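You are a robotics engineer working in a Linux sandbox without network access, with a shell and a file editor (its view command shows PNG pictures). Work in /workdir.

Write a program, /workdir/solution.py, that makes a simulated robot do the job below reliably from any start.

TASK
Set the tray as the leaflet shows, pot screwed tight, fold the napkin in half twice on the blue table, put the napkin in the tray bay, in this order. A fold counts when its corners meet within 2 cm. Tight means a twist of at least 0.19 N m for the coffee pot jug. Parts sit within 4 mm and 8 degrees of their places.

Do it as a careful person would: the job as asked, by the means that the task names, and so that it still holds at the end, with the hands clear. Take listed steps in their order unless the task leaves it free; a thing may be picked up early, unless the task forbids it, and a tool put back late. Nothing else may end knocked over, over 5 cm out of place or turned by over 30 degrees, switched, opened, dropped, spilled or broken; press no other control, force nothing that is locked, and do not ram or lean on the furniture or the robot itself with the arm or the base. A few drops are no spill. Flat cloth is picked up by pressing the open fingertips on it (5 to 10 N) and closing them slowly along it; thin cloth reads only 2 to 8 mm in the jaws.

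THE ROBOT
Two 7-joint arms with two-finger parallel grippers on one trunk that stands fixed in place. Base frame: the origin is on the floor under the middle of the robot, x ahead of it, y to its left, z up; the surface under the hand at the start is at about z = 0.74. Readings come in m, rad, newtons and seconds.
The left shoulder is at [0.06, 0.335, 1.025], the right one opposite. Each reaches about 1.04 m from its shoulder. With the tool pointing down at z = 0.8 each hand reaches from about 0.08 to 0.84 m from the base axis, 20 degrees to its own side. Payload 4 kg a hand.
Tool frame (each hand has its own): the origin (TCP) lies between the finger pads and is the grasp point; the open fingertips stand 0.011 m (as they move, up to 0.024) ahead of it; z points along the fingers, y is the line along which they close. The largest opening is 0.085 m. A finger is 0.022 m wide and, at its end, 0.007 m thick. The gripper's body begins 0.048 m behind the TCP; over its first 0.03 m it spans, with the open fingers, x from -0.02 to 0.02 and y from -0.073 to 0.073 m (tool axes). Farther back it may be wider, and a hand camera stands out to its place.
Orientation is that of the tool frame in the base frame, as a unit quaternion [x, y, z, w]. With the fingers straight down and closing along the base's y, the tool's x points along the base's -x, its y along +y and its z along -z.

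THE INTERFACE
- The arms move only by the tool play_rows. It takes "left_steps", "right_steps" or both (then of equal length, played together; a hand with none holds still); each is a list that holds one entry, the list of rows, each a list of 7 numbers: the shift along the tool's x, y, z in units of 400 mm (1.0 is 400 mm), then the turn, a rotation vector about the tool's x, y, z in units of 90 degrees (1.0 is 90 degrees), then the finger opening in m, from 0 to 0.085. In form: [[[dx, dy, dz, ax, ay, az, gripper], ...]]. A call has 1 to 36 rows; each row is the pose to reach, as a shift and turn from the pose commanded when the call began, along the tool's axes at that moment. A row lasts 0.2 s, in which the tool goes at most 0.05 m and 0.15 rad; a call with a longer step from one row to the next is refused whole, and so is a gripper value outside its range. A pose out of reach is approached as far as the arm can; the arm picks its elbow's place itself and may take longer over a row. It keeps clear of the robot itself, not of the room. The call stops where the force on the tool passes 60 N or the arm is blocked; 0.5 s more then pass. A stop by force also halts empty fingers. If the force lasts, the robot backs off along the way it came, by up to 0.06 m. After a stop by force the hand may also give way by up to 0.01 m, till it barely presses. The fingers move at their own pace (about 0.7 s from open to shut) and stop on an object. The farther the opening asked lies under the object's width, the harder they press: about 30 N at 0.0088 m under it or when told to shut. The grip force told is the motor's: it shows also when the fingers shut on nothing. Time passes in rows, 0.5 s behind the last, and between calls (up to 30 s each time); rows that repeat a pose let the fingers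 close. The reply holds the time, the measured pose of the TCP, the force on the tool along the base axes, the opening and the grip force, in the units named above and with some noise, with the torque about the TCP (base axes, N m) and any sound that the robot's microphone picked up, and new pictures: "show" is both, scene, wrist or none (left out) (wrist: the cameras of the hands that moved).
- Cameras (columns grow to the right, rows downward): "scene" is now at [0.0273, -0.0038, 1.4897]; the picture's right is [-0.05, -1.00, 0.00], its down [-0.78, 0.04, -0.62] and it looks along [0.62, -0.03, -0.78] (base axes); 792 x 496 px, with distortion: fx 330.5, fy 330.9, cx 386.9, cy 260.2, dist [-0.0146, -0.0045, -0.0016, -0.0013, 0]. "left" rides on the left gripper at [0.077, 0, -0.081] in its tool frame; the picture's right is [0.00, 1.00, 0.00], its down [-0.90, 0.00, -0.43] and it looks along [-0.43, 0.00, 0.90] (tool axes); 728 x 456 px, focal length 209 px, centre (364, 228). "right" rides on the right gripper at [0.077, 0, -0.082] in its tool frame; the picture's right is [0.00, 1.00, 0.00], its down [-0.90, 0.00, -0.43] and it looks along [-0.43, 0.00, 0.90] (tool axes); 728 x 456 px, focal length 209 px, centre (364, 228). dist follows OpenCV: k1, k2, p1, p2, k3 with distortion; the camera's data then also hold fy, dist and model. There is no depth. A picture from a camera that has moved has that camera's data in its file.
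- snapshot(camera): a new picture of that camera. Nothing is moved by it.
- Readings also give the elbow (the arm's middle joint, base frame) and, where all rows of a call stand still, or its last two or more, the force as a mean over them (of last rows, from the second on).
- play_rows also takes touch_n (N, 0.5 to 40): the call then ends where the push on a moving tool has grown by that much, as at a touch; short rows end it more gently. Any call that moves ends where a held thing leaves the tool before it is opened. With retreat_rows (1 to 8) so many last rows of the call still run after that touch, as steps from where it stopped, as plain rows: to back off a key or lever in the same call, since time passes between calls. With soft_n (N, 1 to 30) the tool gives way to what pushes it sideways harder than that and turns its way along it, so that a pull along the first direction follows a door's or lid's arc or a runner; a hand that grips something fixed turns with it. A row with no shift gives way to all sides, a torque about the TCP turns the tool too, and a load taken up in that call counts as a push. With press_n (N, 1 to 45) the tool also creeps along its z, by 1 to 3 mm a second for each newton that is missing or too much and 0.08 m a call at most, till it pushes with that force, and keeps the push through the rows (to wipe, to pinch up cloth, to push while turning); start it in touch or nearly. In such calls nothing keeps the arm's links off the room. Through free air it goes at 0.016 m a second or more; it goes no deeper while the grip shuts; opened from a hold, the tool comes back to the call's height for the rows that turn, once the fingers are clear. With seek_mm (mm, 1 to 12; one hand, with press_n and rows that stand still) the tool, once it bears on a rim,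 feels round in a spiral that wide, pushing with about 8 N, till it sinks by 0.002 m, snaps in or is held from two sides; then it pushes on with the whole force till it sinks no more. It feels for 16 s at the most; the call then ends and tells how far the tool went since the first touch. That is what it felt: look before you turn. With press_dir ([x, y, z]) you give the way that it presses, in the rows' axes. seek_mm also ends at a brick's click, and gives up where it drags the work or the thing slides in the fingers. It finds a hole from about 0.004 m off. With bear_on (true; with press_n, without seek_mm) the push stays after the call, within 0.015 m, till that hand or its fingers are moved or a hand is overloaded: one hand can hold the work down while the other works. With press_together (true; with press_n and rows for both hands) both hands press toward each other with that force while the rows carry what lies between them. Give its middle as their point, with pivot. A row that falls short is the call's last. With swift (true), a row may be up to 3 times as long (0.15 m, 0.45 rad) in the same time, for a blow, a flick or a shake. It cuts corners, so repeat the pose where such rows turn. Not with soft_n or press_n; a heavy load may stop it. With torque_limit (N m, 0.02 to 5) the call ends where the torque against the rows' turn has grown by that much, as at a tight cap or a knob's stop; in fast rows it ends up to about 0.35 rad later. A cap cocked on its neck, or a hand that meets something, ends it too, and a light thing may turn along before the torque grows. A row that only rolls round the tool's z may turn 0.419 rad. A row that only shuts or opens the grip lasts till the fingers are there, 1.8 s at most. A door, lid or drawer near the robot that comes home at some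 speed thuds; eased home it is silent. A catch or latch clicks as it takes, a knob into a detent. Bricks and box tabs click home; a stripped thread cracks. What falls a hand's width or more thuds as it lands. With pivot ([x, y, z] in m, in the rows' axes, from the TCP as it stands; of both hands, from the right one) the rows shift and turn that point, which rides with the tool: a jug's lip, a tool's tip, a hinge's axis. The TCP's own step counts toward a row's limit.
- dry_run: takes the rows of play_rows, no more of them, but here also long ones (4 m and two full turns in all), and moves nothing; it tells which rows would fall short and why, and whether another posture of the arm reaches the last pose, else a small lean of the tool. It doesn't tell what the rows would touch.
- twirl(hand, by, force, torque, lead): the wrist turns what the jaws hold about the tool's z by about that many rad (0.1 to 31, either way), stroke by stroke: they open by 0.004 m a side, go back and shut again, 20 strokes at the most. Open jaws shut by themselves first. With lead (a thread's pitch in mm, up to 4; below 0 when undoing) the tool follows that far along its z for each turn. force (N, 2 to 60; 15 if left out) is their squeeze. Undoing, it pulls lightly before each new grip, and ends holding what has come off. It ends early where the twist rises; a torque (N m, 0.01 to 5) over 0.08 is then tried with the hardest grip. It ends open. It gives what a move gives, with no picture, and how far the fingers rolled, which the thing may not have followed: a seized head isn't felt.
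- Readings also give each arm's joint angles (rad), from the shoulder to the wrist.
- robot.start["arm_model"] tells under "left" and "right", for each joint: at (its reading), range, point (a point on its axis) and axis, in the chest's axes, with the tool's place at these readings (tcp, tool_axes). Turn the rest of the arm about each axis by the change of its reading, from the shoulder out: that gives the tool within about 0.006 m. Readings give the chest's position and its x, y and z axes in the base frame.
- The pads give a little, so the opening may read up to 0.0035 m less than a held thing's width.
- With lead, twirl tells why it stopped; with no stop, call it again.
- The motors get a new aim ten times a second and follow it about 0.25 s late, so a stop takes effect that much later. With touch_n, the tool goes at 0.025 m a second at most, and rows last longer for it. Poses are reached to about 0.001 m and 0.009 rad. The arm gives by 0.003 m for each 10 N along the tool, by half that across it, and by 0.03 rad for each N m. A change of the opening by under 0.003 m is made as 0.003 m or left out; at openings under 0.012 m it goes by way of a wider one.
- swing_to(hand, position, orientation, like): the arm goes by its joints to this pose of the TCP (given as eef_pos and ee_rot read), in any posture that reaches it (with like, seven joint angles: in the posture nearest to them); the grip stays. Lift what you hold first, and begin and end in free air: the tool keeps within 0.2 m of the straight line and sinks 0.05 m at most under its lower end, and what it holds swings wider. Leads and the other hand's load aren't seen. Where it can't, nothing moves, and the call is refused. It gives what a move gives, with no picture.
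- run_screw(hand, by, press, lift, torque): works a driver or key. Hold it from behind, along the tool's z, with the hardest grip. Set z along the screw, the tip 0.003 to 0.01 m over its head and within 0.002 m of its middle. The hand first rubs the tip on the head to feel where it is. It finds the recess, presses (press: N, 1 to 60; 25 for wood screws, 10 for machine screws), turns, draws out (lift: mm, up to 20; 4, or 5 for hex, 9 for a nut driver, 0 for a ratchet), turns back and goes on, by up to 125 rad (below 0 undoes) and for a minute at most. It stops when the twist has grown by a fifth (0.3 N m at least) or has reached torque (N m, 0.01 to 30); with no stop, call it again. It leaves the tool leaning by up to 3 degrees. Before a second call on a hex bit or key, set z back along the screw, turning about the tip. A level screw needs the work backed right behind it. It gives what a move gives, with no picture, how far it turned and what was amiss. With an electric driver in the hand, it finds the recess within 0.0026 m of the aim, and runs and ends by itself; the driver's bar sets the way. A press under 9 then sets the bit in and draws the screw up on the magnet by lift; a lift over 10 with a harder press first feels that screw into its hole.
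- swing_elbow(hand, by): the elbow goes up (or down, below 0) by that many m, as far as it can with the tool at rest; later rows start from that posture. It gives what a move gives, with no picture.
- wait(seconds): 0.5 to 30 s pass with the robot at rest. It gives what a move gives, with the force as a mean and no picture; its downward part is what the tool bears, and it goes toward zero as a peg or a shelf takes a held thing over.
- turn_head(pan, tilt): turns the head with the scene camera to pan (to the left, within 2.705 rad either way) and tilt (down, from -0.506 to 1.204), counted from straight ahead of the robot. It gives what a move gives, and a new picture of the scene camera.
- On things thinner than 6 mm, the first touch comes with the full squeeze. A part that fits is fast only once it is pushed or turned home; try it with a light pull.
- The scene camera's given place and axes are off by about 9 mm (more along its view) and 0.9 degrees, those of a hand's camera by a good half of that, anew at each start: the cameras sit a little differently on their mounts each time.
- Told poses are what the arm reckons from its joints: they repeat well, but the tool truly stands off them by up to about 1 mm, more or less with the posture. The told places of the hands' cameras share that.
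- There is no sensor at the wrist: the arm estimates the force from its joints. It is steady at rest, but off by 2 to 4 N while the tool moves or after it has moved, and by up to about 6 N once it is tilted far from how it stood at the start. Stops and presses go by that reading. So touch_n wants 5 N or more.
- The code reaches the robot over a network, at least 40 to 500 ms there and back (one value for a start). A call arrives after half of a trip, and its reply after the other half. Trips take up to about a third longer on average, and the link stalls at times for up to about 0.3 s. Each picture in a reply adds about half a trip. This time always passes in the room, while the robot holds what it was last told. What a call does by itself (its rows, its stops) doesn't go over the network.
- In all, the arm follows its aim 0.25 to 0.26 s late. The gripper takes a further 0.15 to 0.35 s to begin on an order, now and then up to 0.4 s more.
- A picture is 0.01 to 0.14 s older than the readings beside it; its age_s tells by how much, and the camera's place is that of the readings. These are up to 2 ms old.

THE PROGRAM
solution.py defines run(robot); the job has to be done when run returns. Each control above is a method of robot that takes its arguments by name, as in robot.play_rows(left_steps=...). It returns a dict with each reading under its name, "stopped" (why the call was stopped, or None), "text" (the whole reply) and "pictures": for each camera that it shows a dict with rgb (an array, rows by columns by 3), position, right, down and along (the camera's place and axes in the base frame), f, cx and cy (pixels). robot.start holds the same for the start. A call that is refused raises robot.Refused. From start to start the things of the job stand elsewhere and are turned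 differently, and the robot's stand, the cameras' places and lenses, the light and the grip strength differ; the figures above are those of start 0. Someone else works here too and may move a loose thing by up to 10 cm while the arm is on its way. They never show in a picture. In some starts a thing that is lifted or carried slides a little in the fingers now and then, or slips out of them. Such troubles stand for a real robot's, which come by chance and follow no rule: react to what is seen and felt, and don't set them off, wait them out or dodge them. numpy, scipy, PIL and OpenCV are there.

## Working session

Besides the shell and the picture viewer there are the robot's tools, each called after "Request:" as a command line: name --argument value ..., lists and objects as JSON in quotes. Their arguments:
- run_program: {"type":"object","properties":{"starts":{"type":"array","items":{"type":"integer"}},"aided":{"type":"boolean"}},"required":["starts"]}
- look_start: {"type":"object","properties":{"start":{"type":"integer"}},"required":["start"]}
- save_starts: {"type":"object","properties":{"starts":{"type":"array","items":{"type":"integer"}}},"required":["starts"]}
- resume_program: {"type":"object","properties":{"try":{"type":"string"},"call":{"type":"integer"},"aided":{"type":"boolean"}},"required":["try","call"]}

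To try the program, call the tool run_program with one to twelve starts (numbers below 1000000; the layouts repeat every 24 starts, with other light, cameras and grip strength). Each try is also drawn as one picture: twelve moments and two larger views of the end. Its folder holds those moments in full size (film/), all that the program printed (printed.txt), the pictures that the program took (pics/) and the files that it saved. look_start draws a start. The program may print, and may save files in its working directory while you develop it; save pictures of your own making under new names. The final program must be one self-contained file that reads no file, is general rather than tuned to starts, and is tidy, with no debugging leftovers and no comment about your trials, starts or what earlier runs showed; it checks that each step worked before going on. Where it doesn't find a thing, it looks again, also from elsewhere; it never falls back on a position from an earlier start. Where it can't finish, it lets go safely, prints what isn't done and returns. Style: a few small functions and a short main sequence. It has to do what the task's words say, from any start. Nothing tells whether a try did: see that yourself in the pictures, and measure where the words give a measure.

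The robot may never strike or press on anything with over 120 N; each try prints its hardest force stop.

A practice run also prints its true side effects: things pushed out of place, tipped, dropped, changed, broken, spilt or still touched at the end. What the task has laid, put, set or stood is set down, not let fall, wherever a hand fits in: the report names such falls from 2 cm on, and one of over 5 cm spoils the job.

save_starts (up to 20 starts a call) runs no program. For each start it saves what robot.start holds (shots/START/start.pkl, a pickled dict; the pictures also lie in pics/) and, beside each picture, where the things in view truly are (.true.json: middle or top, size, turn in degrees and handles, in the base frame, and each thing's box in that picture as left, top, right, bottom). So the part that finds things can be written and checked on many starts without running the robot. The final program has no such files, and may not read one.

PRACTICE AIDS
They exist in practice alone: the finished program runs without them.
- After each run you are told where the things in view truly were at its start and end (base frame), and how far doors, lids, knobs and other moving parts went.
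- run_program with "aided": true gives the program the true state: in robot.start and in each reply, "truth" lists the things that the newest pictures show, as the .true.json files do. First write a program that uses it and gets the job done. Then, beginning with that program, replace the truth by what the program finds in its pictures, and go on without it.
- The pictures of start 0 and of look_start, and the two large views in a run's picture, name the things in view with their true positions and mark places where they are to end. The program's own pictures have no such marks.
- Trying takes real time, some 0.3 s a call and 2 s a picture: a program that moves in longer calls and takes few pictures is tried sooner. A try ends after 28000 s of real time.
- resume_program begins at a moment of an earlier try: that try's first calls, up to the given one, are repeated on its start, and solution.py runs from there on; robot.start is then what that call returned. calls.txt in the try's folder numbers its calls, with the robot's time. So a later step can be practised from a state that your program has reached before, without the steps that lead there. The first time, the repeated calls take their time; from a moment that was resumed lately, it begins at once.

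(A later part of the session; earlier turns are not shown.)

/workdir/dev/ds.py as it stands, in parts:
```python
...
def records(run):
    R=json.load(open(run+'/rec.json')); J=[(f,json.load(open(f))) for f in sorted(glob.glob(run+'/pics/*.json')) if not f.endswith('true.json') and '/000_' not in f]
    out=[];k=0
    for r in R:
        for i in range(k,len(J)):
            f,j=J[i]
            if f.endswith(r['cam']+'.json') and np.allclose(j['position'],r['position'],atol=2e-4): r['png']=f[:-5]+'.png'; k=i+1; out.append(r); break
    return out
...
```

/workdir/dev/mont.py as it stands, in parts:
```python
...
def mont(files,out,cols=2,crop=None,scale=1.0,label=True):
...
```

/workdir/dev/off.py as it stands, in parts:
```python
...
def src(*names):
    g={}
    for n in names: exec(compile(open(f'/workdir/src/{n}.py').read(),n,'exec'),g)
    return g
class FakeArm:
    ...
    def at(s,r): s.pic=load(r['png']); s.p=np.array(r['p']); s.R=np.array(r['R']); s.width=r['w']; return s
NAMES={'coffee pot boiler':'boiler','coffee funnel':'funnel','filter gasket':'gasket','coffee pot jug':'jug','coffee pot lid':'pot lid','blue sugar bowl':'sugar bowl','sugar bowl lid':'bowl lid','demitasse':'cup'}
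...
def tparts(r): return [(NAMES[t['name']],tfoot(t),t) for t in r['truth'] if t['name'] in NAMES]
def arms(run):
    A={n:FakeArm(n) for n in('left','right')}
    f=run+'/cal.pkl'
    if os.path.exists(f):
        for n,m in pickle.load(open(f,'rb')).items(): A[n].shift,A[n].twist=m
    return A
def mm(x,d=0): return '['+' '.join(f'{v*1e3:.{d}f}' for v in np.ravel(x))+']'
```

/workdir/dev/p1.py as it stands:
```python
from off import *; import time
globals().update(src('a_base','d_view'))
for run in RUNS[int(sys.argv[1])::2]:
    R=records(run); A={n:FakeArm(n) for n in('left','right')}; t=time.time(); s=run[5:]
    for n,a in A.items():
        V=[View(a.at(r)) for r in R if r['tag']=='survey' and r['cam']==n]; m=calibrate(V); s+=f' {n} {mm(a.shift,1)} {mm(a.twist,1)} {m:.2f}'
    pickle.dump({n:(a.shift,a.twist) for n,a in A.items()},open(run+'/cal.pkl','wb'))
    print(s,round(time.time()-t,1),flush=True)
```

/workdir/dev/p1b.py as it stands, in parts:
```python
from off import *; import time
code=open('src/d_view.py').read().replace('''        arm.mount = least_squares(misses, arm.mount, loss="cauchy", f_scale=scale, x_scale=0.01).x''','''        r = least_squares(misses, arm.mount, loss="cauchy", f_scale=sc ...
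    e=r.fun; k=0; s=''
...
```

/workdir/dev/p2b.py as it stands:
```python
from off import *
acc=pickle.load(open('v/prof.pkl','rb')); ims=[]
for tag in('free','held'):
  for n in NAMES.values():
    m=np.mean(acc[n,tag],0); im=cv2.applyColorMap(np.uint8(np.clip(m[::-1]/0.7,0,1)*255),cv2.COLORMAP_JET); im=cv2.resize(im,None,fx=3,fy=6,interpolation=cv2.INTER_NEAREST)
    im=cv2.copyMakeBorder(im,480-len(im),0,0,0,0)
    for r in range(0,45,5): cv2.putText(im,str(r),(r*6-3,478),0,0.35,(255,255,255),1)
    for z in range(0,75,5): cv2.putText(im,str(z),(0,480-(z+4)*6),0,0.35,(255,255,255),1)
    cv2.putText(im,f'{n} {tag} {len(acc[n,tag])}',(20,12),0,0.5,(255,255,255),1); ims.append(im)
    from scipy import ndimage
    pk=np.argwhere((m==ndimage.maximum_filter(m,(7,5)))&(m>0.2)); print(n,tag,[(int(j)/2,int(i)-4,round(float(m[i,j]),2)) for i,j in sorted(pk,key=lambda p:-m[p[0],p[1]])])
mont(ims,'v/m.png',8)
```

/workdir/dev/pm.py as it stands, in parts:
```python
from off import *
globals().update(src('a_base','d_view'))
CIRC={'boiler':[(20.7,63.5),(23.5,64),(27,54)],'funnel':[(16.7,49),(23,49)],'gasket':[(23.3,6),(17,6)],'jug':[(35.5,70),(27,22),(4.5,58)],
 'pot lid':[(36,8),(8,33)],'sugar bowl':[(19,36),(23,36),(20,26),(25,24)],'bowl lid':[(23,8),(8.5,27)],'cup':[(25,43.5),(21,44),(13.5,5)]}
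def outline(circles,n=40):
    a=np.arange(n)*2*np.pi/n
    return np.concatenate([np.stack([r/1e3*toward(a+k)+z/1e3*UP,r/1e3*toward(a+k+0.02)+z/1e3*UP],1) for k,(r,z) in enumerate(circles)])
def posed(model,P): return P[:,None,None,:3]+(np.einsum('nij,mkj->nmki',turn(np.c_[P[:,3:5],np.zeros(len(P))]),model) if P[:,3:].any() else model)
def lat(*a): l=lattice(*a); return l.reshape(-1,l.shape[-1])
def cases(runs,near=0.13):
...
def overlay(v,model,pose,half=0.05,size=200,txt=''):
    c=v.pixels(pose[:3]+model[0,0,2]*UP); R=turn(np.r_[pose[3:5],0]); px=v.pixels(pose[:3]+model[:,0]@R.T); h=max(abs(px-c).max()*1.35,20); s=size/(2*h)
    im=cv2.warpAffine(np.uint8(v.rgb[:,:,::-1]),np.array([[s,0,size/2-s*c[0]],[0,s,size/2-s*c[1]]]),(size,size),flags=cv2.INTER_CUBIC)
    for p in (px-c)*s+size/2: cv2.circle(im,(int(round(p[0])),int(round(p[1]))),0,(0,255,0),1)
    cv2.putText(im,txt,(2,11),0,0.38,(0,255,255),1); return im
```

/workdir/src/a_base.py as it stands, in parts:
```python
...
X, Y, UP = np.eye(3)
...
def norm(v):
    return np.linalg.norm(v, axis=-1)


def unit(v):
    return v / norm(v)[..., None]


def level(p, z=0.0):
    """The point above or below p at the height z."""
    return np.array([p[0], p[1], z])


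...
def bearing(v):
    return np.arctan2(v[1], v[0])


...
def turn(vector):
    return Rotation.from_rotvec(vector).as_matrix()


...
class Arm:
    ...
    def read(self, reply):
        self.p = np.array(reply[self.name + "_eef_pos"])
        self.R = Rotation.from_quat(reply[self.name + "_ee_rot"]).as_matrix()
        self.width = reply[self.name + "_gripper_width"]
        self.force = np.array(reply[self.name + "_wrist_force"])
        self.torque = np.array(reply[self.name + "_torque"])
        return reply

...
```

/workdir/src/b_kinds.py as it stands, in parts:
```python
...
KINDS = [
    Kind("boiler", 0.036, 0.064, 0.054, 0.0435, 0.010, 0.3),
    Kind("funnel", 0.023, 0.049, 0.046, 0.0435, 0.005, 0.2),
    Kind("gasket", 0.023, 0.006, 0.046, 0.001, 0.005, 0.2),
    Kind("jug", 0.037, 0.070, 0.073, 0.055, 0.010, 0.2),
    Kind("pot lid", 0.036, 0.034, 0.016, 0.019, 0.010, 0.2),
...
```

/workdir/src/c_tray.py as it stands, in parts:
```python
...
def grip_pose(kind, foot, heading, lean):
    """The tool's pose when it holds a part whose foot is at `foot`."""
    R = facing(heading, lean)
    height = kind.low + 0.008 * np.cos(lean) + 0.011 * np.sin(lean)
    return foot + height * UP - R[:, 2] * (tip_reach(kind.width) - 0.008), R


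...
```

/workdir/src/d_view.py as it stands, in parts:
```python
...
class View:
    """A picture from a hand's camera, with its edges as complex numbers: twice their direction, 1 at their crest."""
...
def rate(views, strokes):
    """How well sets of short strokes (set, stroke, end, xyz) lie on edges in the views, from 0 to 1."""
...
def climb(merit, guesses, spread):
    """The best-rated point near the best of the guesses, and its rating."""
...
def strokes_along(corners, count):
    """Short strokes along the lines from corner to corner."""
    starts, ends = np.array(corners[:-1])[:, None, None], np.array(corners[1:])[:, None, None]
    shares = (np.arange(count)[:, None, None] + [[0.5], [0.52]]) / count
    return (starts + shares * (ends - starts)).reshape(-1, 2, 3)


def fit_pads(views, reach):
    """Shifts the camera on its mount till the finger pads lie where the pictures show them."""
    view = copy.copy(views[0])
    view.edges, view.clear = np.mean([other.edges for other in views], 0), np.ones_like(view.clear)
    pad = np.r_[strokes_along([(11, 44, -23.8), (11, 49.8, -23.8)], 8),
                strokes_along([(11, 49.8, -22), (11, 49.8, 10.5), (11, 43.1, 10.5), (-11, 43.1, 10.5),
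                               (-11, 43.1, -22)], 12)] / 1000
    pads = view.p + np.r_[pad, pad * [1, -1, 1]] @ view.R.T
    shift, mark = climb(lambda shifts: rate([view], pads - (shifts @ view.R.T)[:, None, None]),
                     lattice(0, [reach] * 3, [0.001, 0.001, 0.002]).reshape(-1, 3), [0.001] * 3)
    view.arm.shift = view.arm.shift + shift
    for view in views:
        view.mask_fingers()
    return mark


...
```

```bash
cd /workdir; python - <<'EOF'
s=open('src/d_view.py').read()
a=s.index('    pad = np.r_[strokes_along'); b=s.index('    pads = view.p + np.r_')
s=s[:a]+'''    pad = np.r_[strokes_along([(10.7, 44, -26), (10.7, 49.8, -26)], 8),
                strokes_along([(10.7, 49.8, -24), (10.7, 49.8, 8.3), (10.7, 43.1, 8.3), (-11.3, 43.1, 8.3),
                               (-11.3, 43.1, -24)], 12)] / 1000
'''+s[b:]
open('src/d_view.py','w').write(s)
EOF
export OMP_NUM_THREADS=1 OPENBLAS_NUM_THREADS=1; (python dev/p1.py 0 > v/o0.txt & python dev/p1.py 1 > v/o1.txt; wait)
cat > dev/p2.py <<'EOF'
from pm import *
H=dict(zip(NAMES.values(),[64,49,6,70,34,36,30,44]))
acc={}
for run in RUNS[4:]:
    A=arms(run)
    for r in records(run):
        if r['cam']!='right': continue
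        v=None
        for n,f,t in tparts(r):
            if t['tilt']>2: continue
            d=np.linalg.norm((f-r['p'])[:2])
            tag='held' if r['tag']=='held '+n and d<0.04 else 'free' if r['tag'][:4]!='held' and d<0.2 else None
            if tag is None or (any(np.linalg.norm((g-f)[:2])<0.01 and g[2]>f[2] for _,g,_ in tparts(r))): continue
            if tag=='free' and f[2]>0.7425 and n not in('funnel','gasket'): continue
            v=v or View(A['right'].at(r)); m=outline(CIRC[n]); p,s=climb(lambda P:rate([v],posed(m,P)),lat(np.r_[f,0,0],[.002,.002,0,0,0],[.001]*5),np.array([.0005,.0005,0,0,0]))
            if s<0.25: continue
            zs=np.arange(-4,H[n]+5); rs=np.arange(1,90)/2; u=outline([(1,0)],36)
            S=rate([v],(p[:3]+zs[:,None,None,None,None]/1e3*UP+rs[None,:,None,None,None]*u).reshape(-1,36,2,3)).reshape(len(zs),-1)
            acc.setdefault((n,tag),[]).append(np.c_[np.zeros(len(zs)),S])
pickle.dump(acc,open('v/prof.pkl','wb'))
EOF
time python dev/p2.py; sed -i 's/m>0.2)/m>0.22)/' dev/p2b.py; rm -f v/m.png; python dev/p2b.py
```

```text
boiler free [(21.0, 62, 0.56), (27.0, 57, 0.5), (23.5, 65, 0.33), (35.0, 17, 0.29), (35.0, 4, 0.27), (20.0, 4, 0.25), (22.5, 41, 0.22)]
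funnel free [(16.5, 49, 0.61), (23.0, 49, 0.49)]
gasket free [(23.0, 6, 0.6), (17.0, 6, 0.45), (27.5, -4, 0.29)]
jug free [(33.5, 70, 0.43), (27.0, 21, 0.42), (36.0, 70, 0.41), (4.5, 58, 0.29), (28.5, 2, 0.25), (30.5, 11, 0.23)]
pot lid free [(36.0, 8, 0.59), (9.0, 32, 0.41), (39.0, 3, 0.33), (8.5, 19, 0.29)]
sugar bowl free [(23.0, 36, 0.44), (19.5, 36, 0.43), (19.5, 27, 0.42), (24.5, 26, 0.33), (23.0, 19, 0.32), (12.5, 26, 0.28), (29.0, 0, 0.25), (27.0, -4, 0.24)]
bowl lid free [(8.5, 27, 0.56), (23.0, 8, 0.53), (26.0, 2, 0.28), (5.0, 30, 0.26)]
cup free [(25.0, 44, 0.63), (21.0, 44, 0.63), (13.5, 4, 0.31), (24.0, 21, 0.23)]
boiler held [(21.0, 64, 0.41), (23.5, 64, 0.41), (27.0, 55, 0.38), (14.5, 15, 0.3), (15.5, 9, 0.29), (22.0, 56, 0.26), (24.0, 59, 0.25), (35.5, 12, 0.25), (41.5, -3, 0.24), (18.5, 49, 0.24), (37.0, 3, 0.23), (20.0, 5, 0.23), (34.5, 31, 0.23), (21.0, 42, 0.22)]
funnel held [(16.5, 49, 0.47), (23.0, 49, 0.44), (21.5, 40, 0.25), (22.5, 36, 0.22)]
gasket held [(23.5, 5, 0.38), (17.0, 6, 0.38), (26.5, 1, 0.25), (22.0, -2, 0.24)]
jug held [(4.5, 58, 0.41), (33.5, 70, 0.4), (36.0, 70, 0.34), (26.5, 21, 0.34), (26.5, 8, 0.26), (29.0, 1, 0.25)]
pot lid held [(36.0, 8, 0.46), (9.0, 31, 0.37), (13.0, 24, 0.36), (7.0, 35, 0.32)]
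sugar bowl held [(22.0, 38, 0.43), (19.5, 38, 0.42), (19.0, 34, 0.39), (20.0, 26, 0.35), (23.5, 26, 0.34), (25.0, 24, 0.32), (21.0, 30, 0.32), (16.5, 20, 0.31), (16.0, 25, 0.31), (23.0, 14, 0.3), (24.0, 19, 0.28), (25.0, 1, 0.27), (13.0, 26, 0.26), (15.5, 40, 0.25), (18.5, 2, 0.24)]
bowl lid held [(23.0, 9, 0.42), (8.5, 26, 0.3)]
cup held [(21.0, 44, 0.48), (13.5, 4, 0.47), (25.0, 43, 0.42), (24.0, 39, 0.39), (14.0, 12, 0.25), (22.5, 24, 0.23), (18.5, 33, 0.23)]
real	1m45.177s
user	1m41.369s
sys	0m5.366s
```

View /workdir/v/m.png

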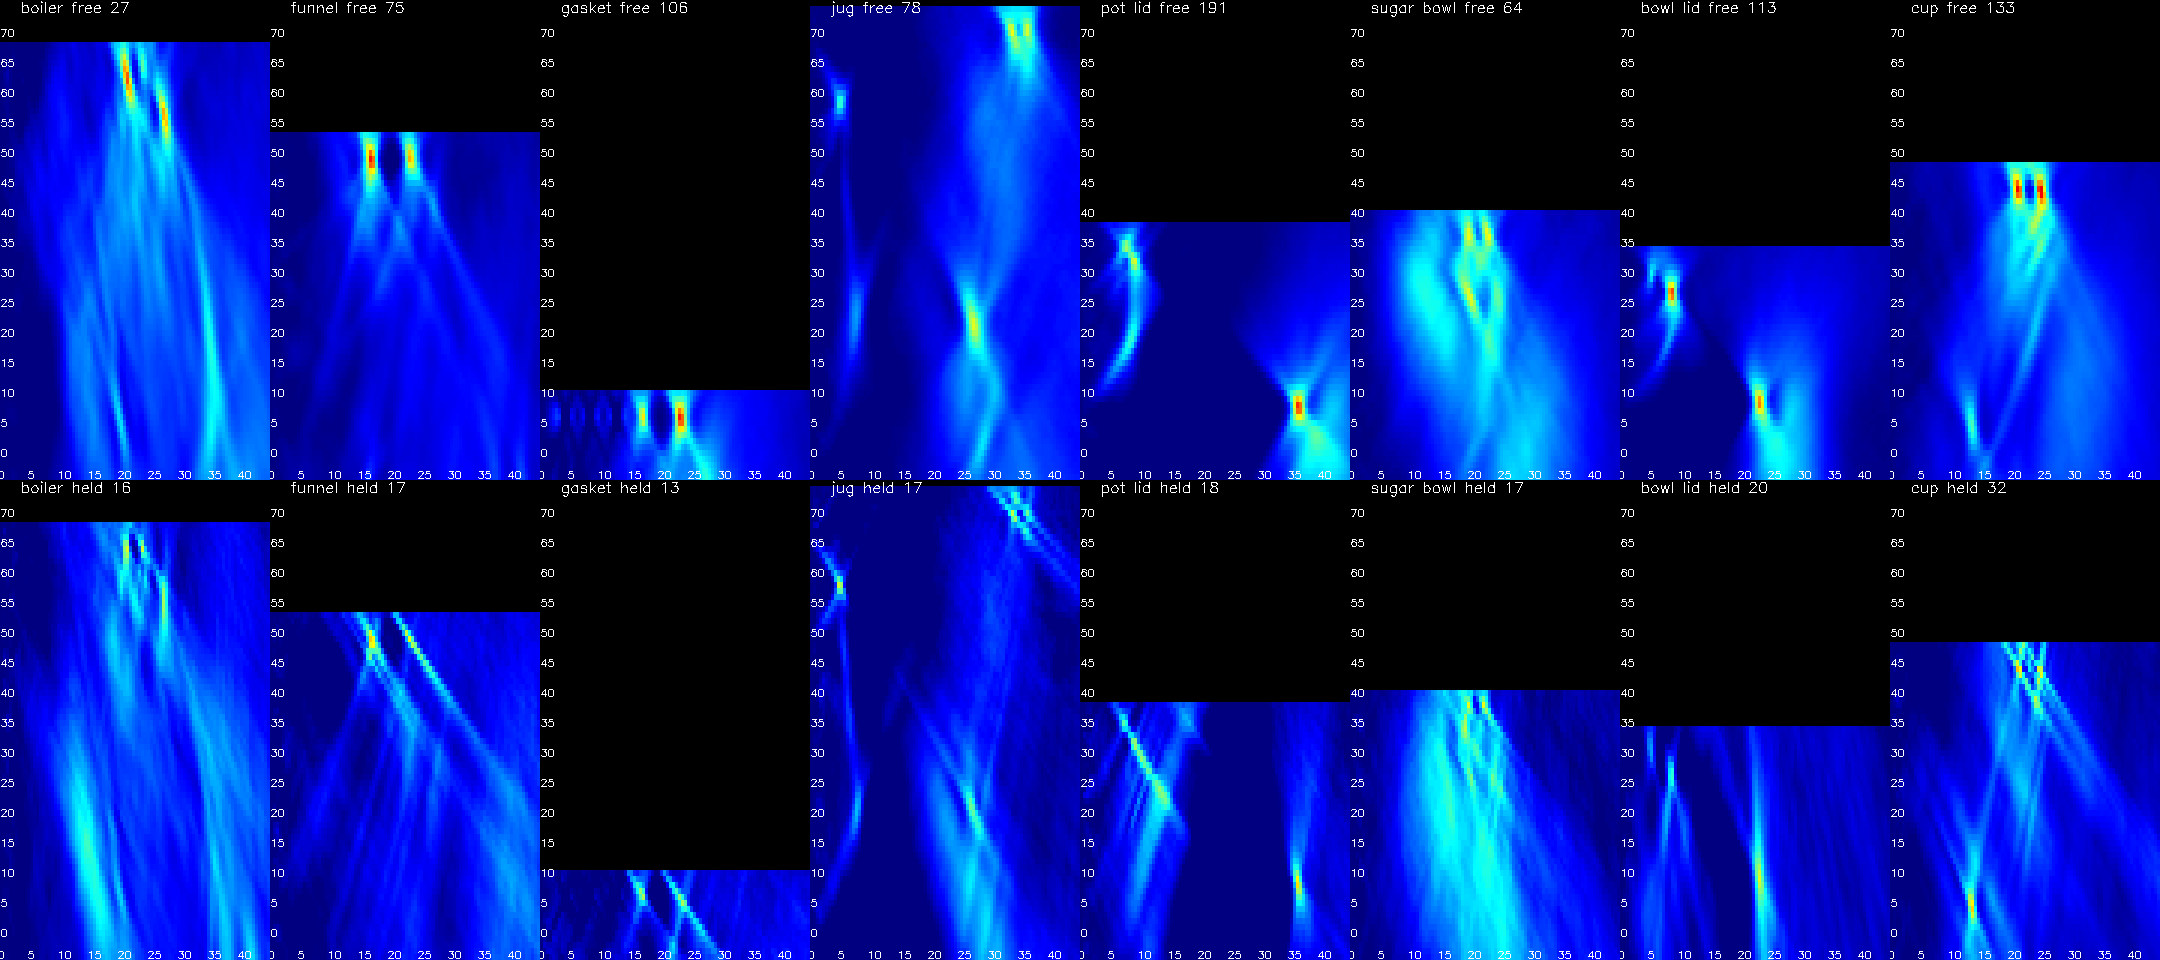

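```bash
cd /workdir; python - <<'EOF'
s=open('dev/pm.py').read()
a=s.index('CIRC='); b=s.index('def outline')
s=s[:a]+'''CIRC={'boiler':[(20.8,64),(23.5,64),(27,56),(35,12)],'funnel':[(16.6,49),(23,49)],'gasket':[(23,6),(17,6)],'jug':[(33.6,70),(36,70),(27,21),(4.5,58)],
 'pot lid':[(36,8),(9,31.5),(7,34.5)],'sugar bowl':[(19.5,36),(23,36),(19.5,27),(24.5,26)],'bowl lid':[(23,8.5),(8.5,27),(5,30)],'cup':[(24.8,44),(21,44),(13.5,4)]}
'''+s[b:].replace("globals().update(src('a_base','d_view'))","")
s=s.replace("src('a_base','d_view')","src('a_base','b_kinds','c_tray','d_view')")
open('dev/pm.py','w').write(s)
EOF
cat > dev/p6.py <<'EOF'
from pm import *
K={k.name:k for k in KINDS}; res={}; bad=[]; ims={}
for run,r,v,n,f,t,tag in cases(RUNS[4:]):
    if tag!='held': continue
    m=outline(CIRC[n]); Rt=v.R; lean=np.arccos(-Rt[2,2]); x=unit(level(Rt[:,0])); y=np.cross(UP,x); B=np.array([x,y,UP])
    nom=v.p-grip_pose(K[n],np.zeros(3),bearing(x),lean)[0]; piv=(K[n].low+0.005)*UP; m0=m-piv
    def pose(P): return (nom+piv+P[:,:3]@B)[:,None,None]+np.einsum('nij,mkj->nmki',turn(P[:,3:]*y),m0,optimize=True)
    merit=lambda P:rate([v],pose(P))-np.abs(P)@[2,2,1,0.15]
    p,s=climb(merit,lat(np.array([0,0,-0.007,0]),[.008,.002,.013,0.16],[.001,.001,.002,0.08]),np.array([.0007,.0007,.001,0.03]))
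    mid=nom+piv+p[:3]@B+turn(p[3]*y)@(K[n].height/2*UP-piv); e=B@(mid-f-K[n].height/2*UP)*1e3
    res.setdefault(n,[]).append(np.r_[e,np.degrees(p[3]),s])
    if abs(e).max()>2.2 or abs(p[3])>0.035 or t['tilt']>2 or abs(p[:3]).max()>0.003: print(run[5:],n,'err',np.round(e,1),'slide',mm(p[:3],1),'pitch',round(np.degrees(p[3]),1),'true tilt',t['tilt'],round(s,2))
    ims.setdefault(n,[]).append(overlay(v,m,np.r_[nom+piv+p[:3]@B-turn(p[3]*y)@piv,(p[3]*y)[:2]],txt=run[5:]+f' {s:.2f}'))
np.set_printoptions(precision=2,suppress=True,linewidth=200)
for k in res: a=np.array(res[k]); print(f'{k:11s}',len(a),'mean',a.mean(0),'sd',a.std(0),'min s',a[:,-1].min().round(2))
mont([i for n in ims for i in ims[n][1:18:2]],'v/m.png',9)
EOF
rm -f v/m.png; time python dev/p6.py
```

```text
039_start0 gasket err [-2.2 -0.3 -2.5] slide [-2.3 -0.7 -2.1] pitch 3.7 true tilt 3 0.47
039_start0 sugar bowl err [-1.3 -1.6  0.2] slide [-1.0 -0.5 -1.3] pitch 2.8 true tilt 0 0.49
039_start10 gasket err [-2.2 -0.4 -4.7] slide [-2.9 -1.5 -4.9] pitch 5.0 true tilt 3 0.43
039_start10 sugar bowl err [-1.2 -1.7 -5.9] slide [-1.8 -1.1 -7.0] pitch -0.0 true tilt 0 0.3
039_start10 bowl lid err [-0.3 -1.6 -2.6] slide [-1.0 -0.6 -3.8] pitch -3.1 true tilt 1 0.31
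039_start10 bowl lid err [ 0.1 -1.6 -3.8] slide [0.5 -1.3 -4.3] pitch -3.4 true tilt 1 0.3
039_start10 bowl lid err [ 0.1 -1.2 -2.8] slide [0.2 -0.9 -2.3] pitch -3.0 true tilt 1 0.31
039_start13 boiler err [ 0.5 -0.3  0.2] slide [-0.6 0.4 0.3] pitch -3.0 true tilt 0 0.51
039_start13 funnel err [-1.8 -0.2 -1.6] slide [-1.9 -0.4 -1.7] pitch 2.7 true tilt 1 0.56
039_start13 gasket err [-3.  -0.6 -3.9] slide [-2.5 0.1 -3.8] pitch 3.4 true tilt 2 0.49
039_start13 sugar bowl err [-1.   0.3  5.1] slide [-1.6 1.0 3.5] pitch 1.0 true tilt 0 0.34
039_start2 funnel err [ 0.2 -0.4 -0.3] slide [1.0 0.4 -0.1] pitch 2.5 true tilt 0 0.52
039_start2 gasket err [-1.6  0.2 -4.4] slide [-1.1 -0.1 -5.7] pitch 4.0 true tilt 1 0.47
039_start2 sugar bowl err [ 0.9 -0.9 -1.7] slide [1.7 0.3 -2.7] pitch -2.5 true tilt 0 0.36
039_start3 funnel err [-1.7  0.2  0.1] slide [-2.1 -0.8 -2.0] pitch 2.7 true tilt 2 0.54
039_start3 gasket err [-2.5 -0.3 -4.1] slide [-2.8 0.4 -5.9] pitch 5.1 true tilt 2 0.46
039_start3 jug err [-3.5  0.6 -0.4] slide [-2.4 -0.2 -4.3] pitch 3.3 true tilt 2 0.33
039_start3 pot lid err [0.1 0.1 2.5] slide [0.4 1.3 2.0] pitch -0.1 true tilt 0 0.42
039_start3 sugar bowl err [ 0.9 -0.8 -8.6] slide [1.5 1.0 -10.1] pitch -7.8 true tilt 1 0.38
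039_start9 gasket err [-1.8 -0.3 -3.8] slide [-1.8 -0.8 -5.7] pitch 7.5 true tilt 3 0.48
040_start1 gasket err [-1.8  1.9 -3.2] slide [-1.3 0.8 -2.6] pitch 3.0 true tilt 2 0.46
040_start1 sugar bowl err [-0.7  1.7 -5.4] slide [-0.5 1.5 -5.7] pitch -0.5 true tilt 0 0.32
040_start11 gasket err [-0.6 -0.6 -2.7] slide [-0.2 -0.5 -2.4] pitch 3.2 true tilt 1 0.46
040_start11 sugar bowl err [ 0.3 -2.3 -0.1] slide [1.2 -1.4 -0.6] pitch -2.7 true tilt 0 0.28
040_start11 bowl lid err [ 0.6 -2.2 -0.7] slide [0.3 -1.1 -0.4] pitch -0.3 true tilt 1 0.41
040_start12 boiler err [-0.3 -0.3  0.5] slide [-2.1 0.7 -1.3] pitch -2.5 true tilt 2 0.38
040_start12 funnel err [-1.  -0.1  0. ] slide [-0.3 0.3 -0.8] pitch 3.3 true tilt 3 0.43
040_start12 gasket err [-3.7 -0.  -4.4] slide [-3.3 -0.3 -3.9] pitch 3.1 true tilt 2 0.49
040_start12 sugar bowl err [-2.4  1.  -6.5] slide [-2.7 0.5 -5.8] pitch -0.4 true tilt 1 0.31
040_start14 funnel err [-0.3 -0.1 -0.3] slide [0.0 -0.7 -0.0] pitch 2.1 true tilt 1 0.53
040_start14 gasket err [-2.5 -0.1 -4.7] slide [-3.2 -0.3 -4.9] pitch 3.6 true tilt 0 0.49
040_start14 sugar bowl err [-0.5 -1.  -1.2] slide [-0.3 -1.2 -0.2] pitch 2.7 true tilt 0 0.4
040_start15 gasket err [-2.3 -0.9 -3.3] slide [-2.5 -0.4 -2.7] pitch 3.0 true tilt 1 0.53
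040_start15 sugar bowl err [ 0.2 -1.   0.2] slide [0.5 -1.2 0.2] pitch -3.4 true tilt 0 0.34
040_start15 bowl lid err [-1.1 -0.2 -3.1] slide [-1.6 -0.7 -2.0] pitch -3.6 true tilt 1 0.32
040_start16 gasket err [-4.2 -1.1 -6.7] slide [-4.2 -0.3 -6.3] pitch 4.5 true tilt 2 0.47
040_start16 sugar bowl err [-0.5  2.7 -0. ] slide [-1.8 1.7 -0.3] pitch -2.7 true tilt 1 0.4
040_start17 gasket err [-1.5  0.1 -4.5] slide [-1.6 -0.8 -3.7] pitch 2.1 true tilt 2 0.46
040_start17 sugar bowl err [-0.  -1.1 -2.8] slide [-0.3 -1.5 -3.2] pitch -0.1 true tilt 0 0.45
040_start4 funnel err [-0.3 -0.5 -0.5] slide [1.3 -0.0 -1.9] pitch 2.7 true tilt 0 0.52
040_start4 gasket err [-1.5 -0.4 -4.1] slide [-1.2 -0.2 -3.5] pitch 3.4 true tilt 3 0.47
040_start4 bowl lid err [ 0.9 -1.  -3.3] slide [1.1 -0.8 -3.4] pitch -1.0 true tilt 0 0.36
040_start5 boiler err [-5.2 -2.  -2.9] slide [-6.3 -0.1 -7.0] pitch 8.9 true tilt 7 0.33
040_start5 funnel err [-1.8  0.4 -2.4] slide [-0.1 -0.2 -1.7] pitch 2.3 true tilt 1 0.57
040_start5 gasket err [-2.   0.5 -4.6] slide [-2.0 0.2 -4.8] pitch 4.1 true tilt 1 0.49
040_start6 funnel err [-1.6  0.7 -1.5] slide [-0.9 0.0 -2.9] pitch 2.6 true tilt 1 0.56
040_start6 gasket err [-2.3 -0.1 -4.5] slide [-2.4 0.2 -4.5] pitch 2.2 true tilt 3 0.46
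040_start6 sugar bowl err [ 0.   0.  -1.9] slide [0.0 0.0 -1.4] pitch -2.0 true tilt 0 0.38
040_start7 funnel err [-0.4 -0.4  0.5] slide [0.8 0.1 -1.0] pitch 3.2 true tilt 2 0.39
040_start7 gasket err [-1.7 -0.3 -2.9] slide [-1.5 0.3 -4.1] pitch 2.3 true tilt 1 0.44
040_start7 sugar bowl err [-0.1 -0.  -0.1] slide [-0.4 0.2 0.2] pitch -2.2 true tilt 0 0.27
040_start8 boiler err [-0.  -3.4 -0.7] slide [0.4 -0.8 -15.8] pitch -6.7 true tilt 9 0.31
040_start8 gasket err [-2.2 -1.1 -4.6] slide [-2.1 -1.0 -3.7] pitch 1.1 true tilt 2 0.53
040_start8 sugar bowl err [ 0.7 -1.2 -1.4] slide [0.0 -1.7 -7.0] pitch -2.7 true tilt 1 0.46
boiler      18 mean [ 0.14 -0.65  0.3  -0.62  0.4 ] sd [1.5  0.97 0.99 2.82 0.04] min s 0.31
funnel      18 mean [-0.56 -0.24 -0.22  1.99  0.51] sd [0.82 0.62 1.04 0.83 0.06] min s 0.39
gasket      18 mean [-2.19 -0.21 -4.1   3.57  0.48] sd [0.8  0.65 0.94 1.38 0.02] min s 0.43
jug         17 mean [-0.38 -0.11 -0.12  0.25  0.43] sd [1.08 0.53 0.66 0.87 0.03] min s 0.33
pot lid     18 mean [ 0.43 -0.18  0.73 -0.13  0.44] sd [0.6  0.53 0.81 0.54 0.03] min s 0.36
sugar bowl  17 mean [-0.11 -0.44 -1.63 -1.17  0.38] sd [1.01 1.26 3.25 2.52 0.07] min s 0.27
bowl lid    20 mean [-0.16 -0.38 -1.11 -0.75  0.34] sd [0.83 1.01 1.36 1.34 0.03] min s 0.29
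cup         32 mean [-0.04 -0.19  0.27  0.24  0.5 ] sd [0.71 0.65 0.69 0.33 0.07] min s 0.36
real	1m14.606s
user	1m41.730s
sys	0m2.626s
```

View /workdir/v/m.png

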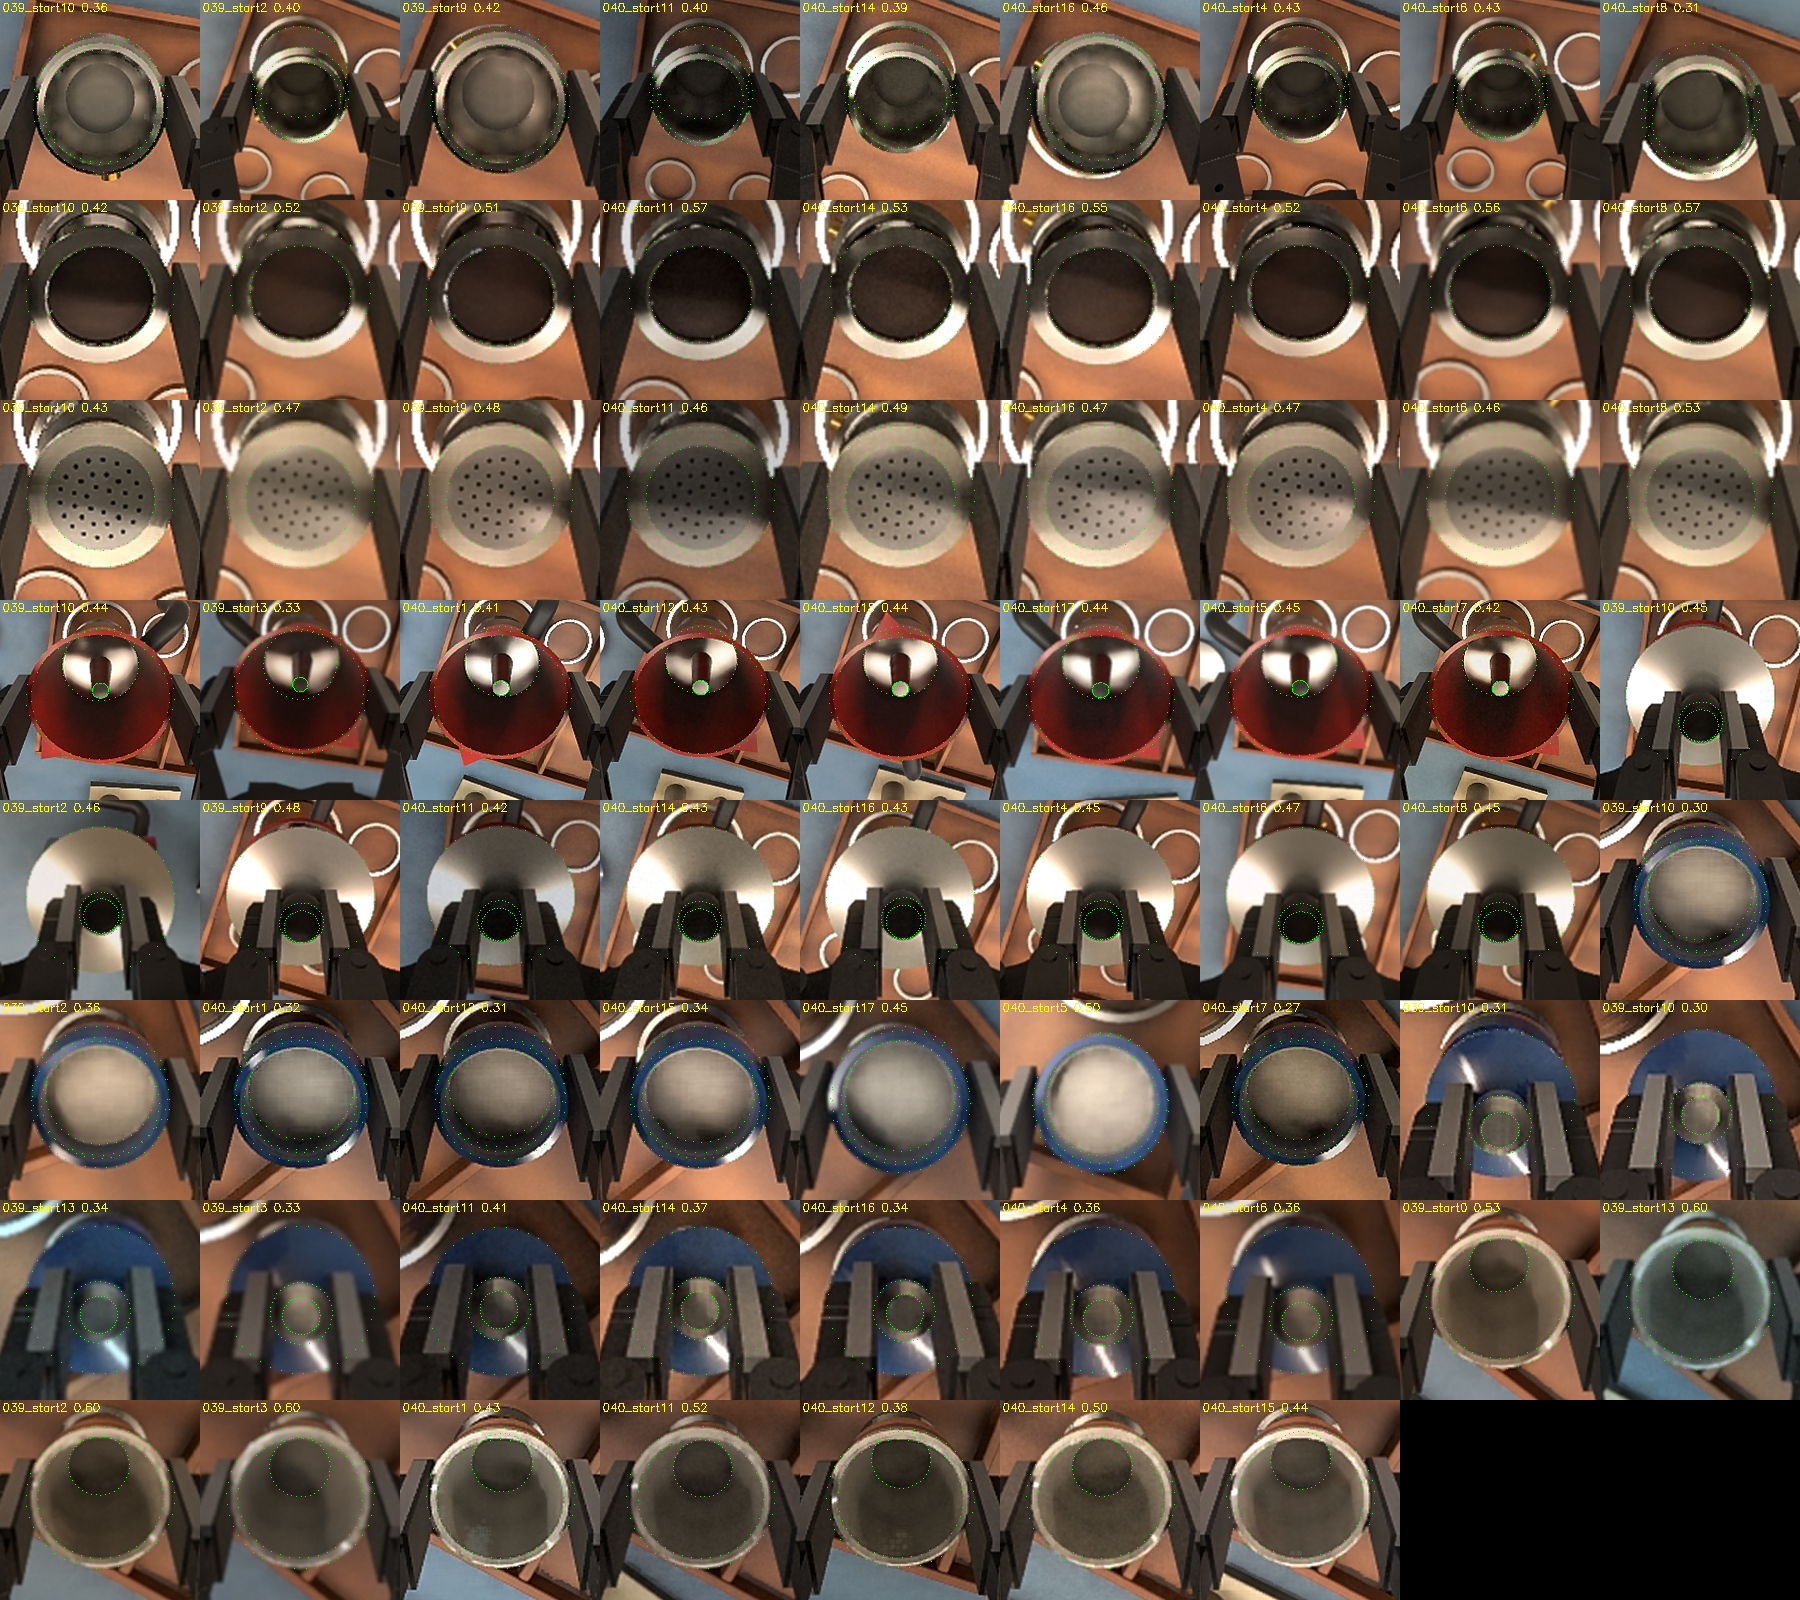

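```bash
cd /workdir; cat > dev/p7.py <<'EOF'
from pm import *
ims={}
CIRC['boiler'].append((19.5,4))
for run,r,v,n,f,t,tag in cases([RUNS[k] for k in(4,5,8,12,15,21)]):
    if tag=='held' and n in('gasket','sugar bowl','boiler'): ims.setdefault(n,[]).append(overlay(v,outline(CIRC[n],24),np.r_[f,0,0],size=330,txt=run[5:]+f" w{r['w']} t{t['tilt']} {np.arccos(-v.R[2,2]):.1f}"))
    if tag=='hover' and n in('sugar bowl',): ims.setdefault('h',[]).append(overlay(v,outline(CIRC[n],24),np.r_[f,0,0],size=330,txt=run[5:]))
mont([i for n in ims for i in ims[n][:6]],'v/m.png',6)
EOF
rm -f v/m.png; python dev/p7.py
```

```text
(no output)
```

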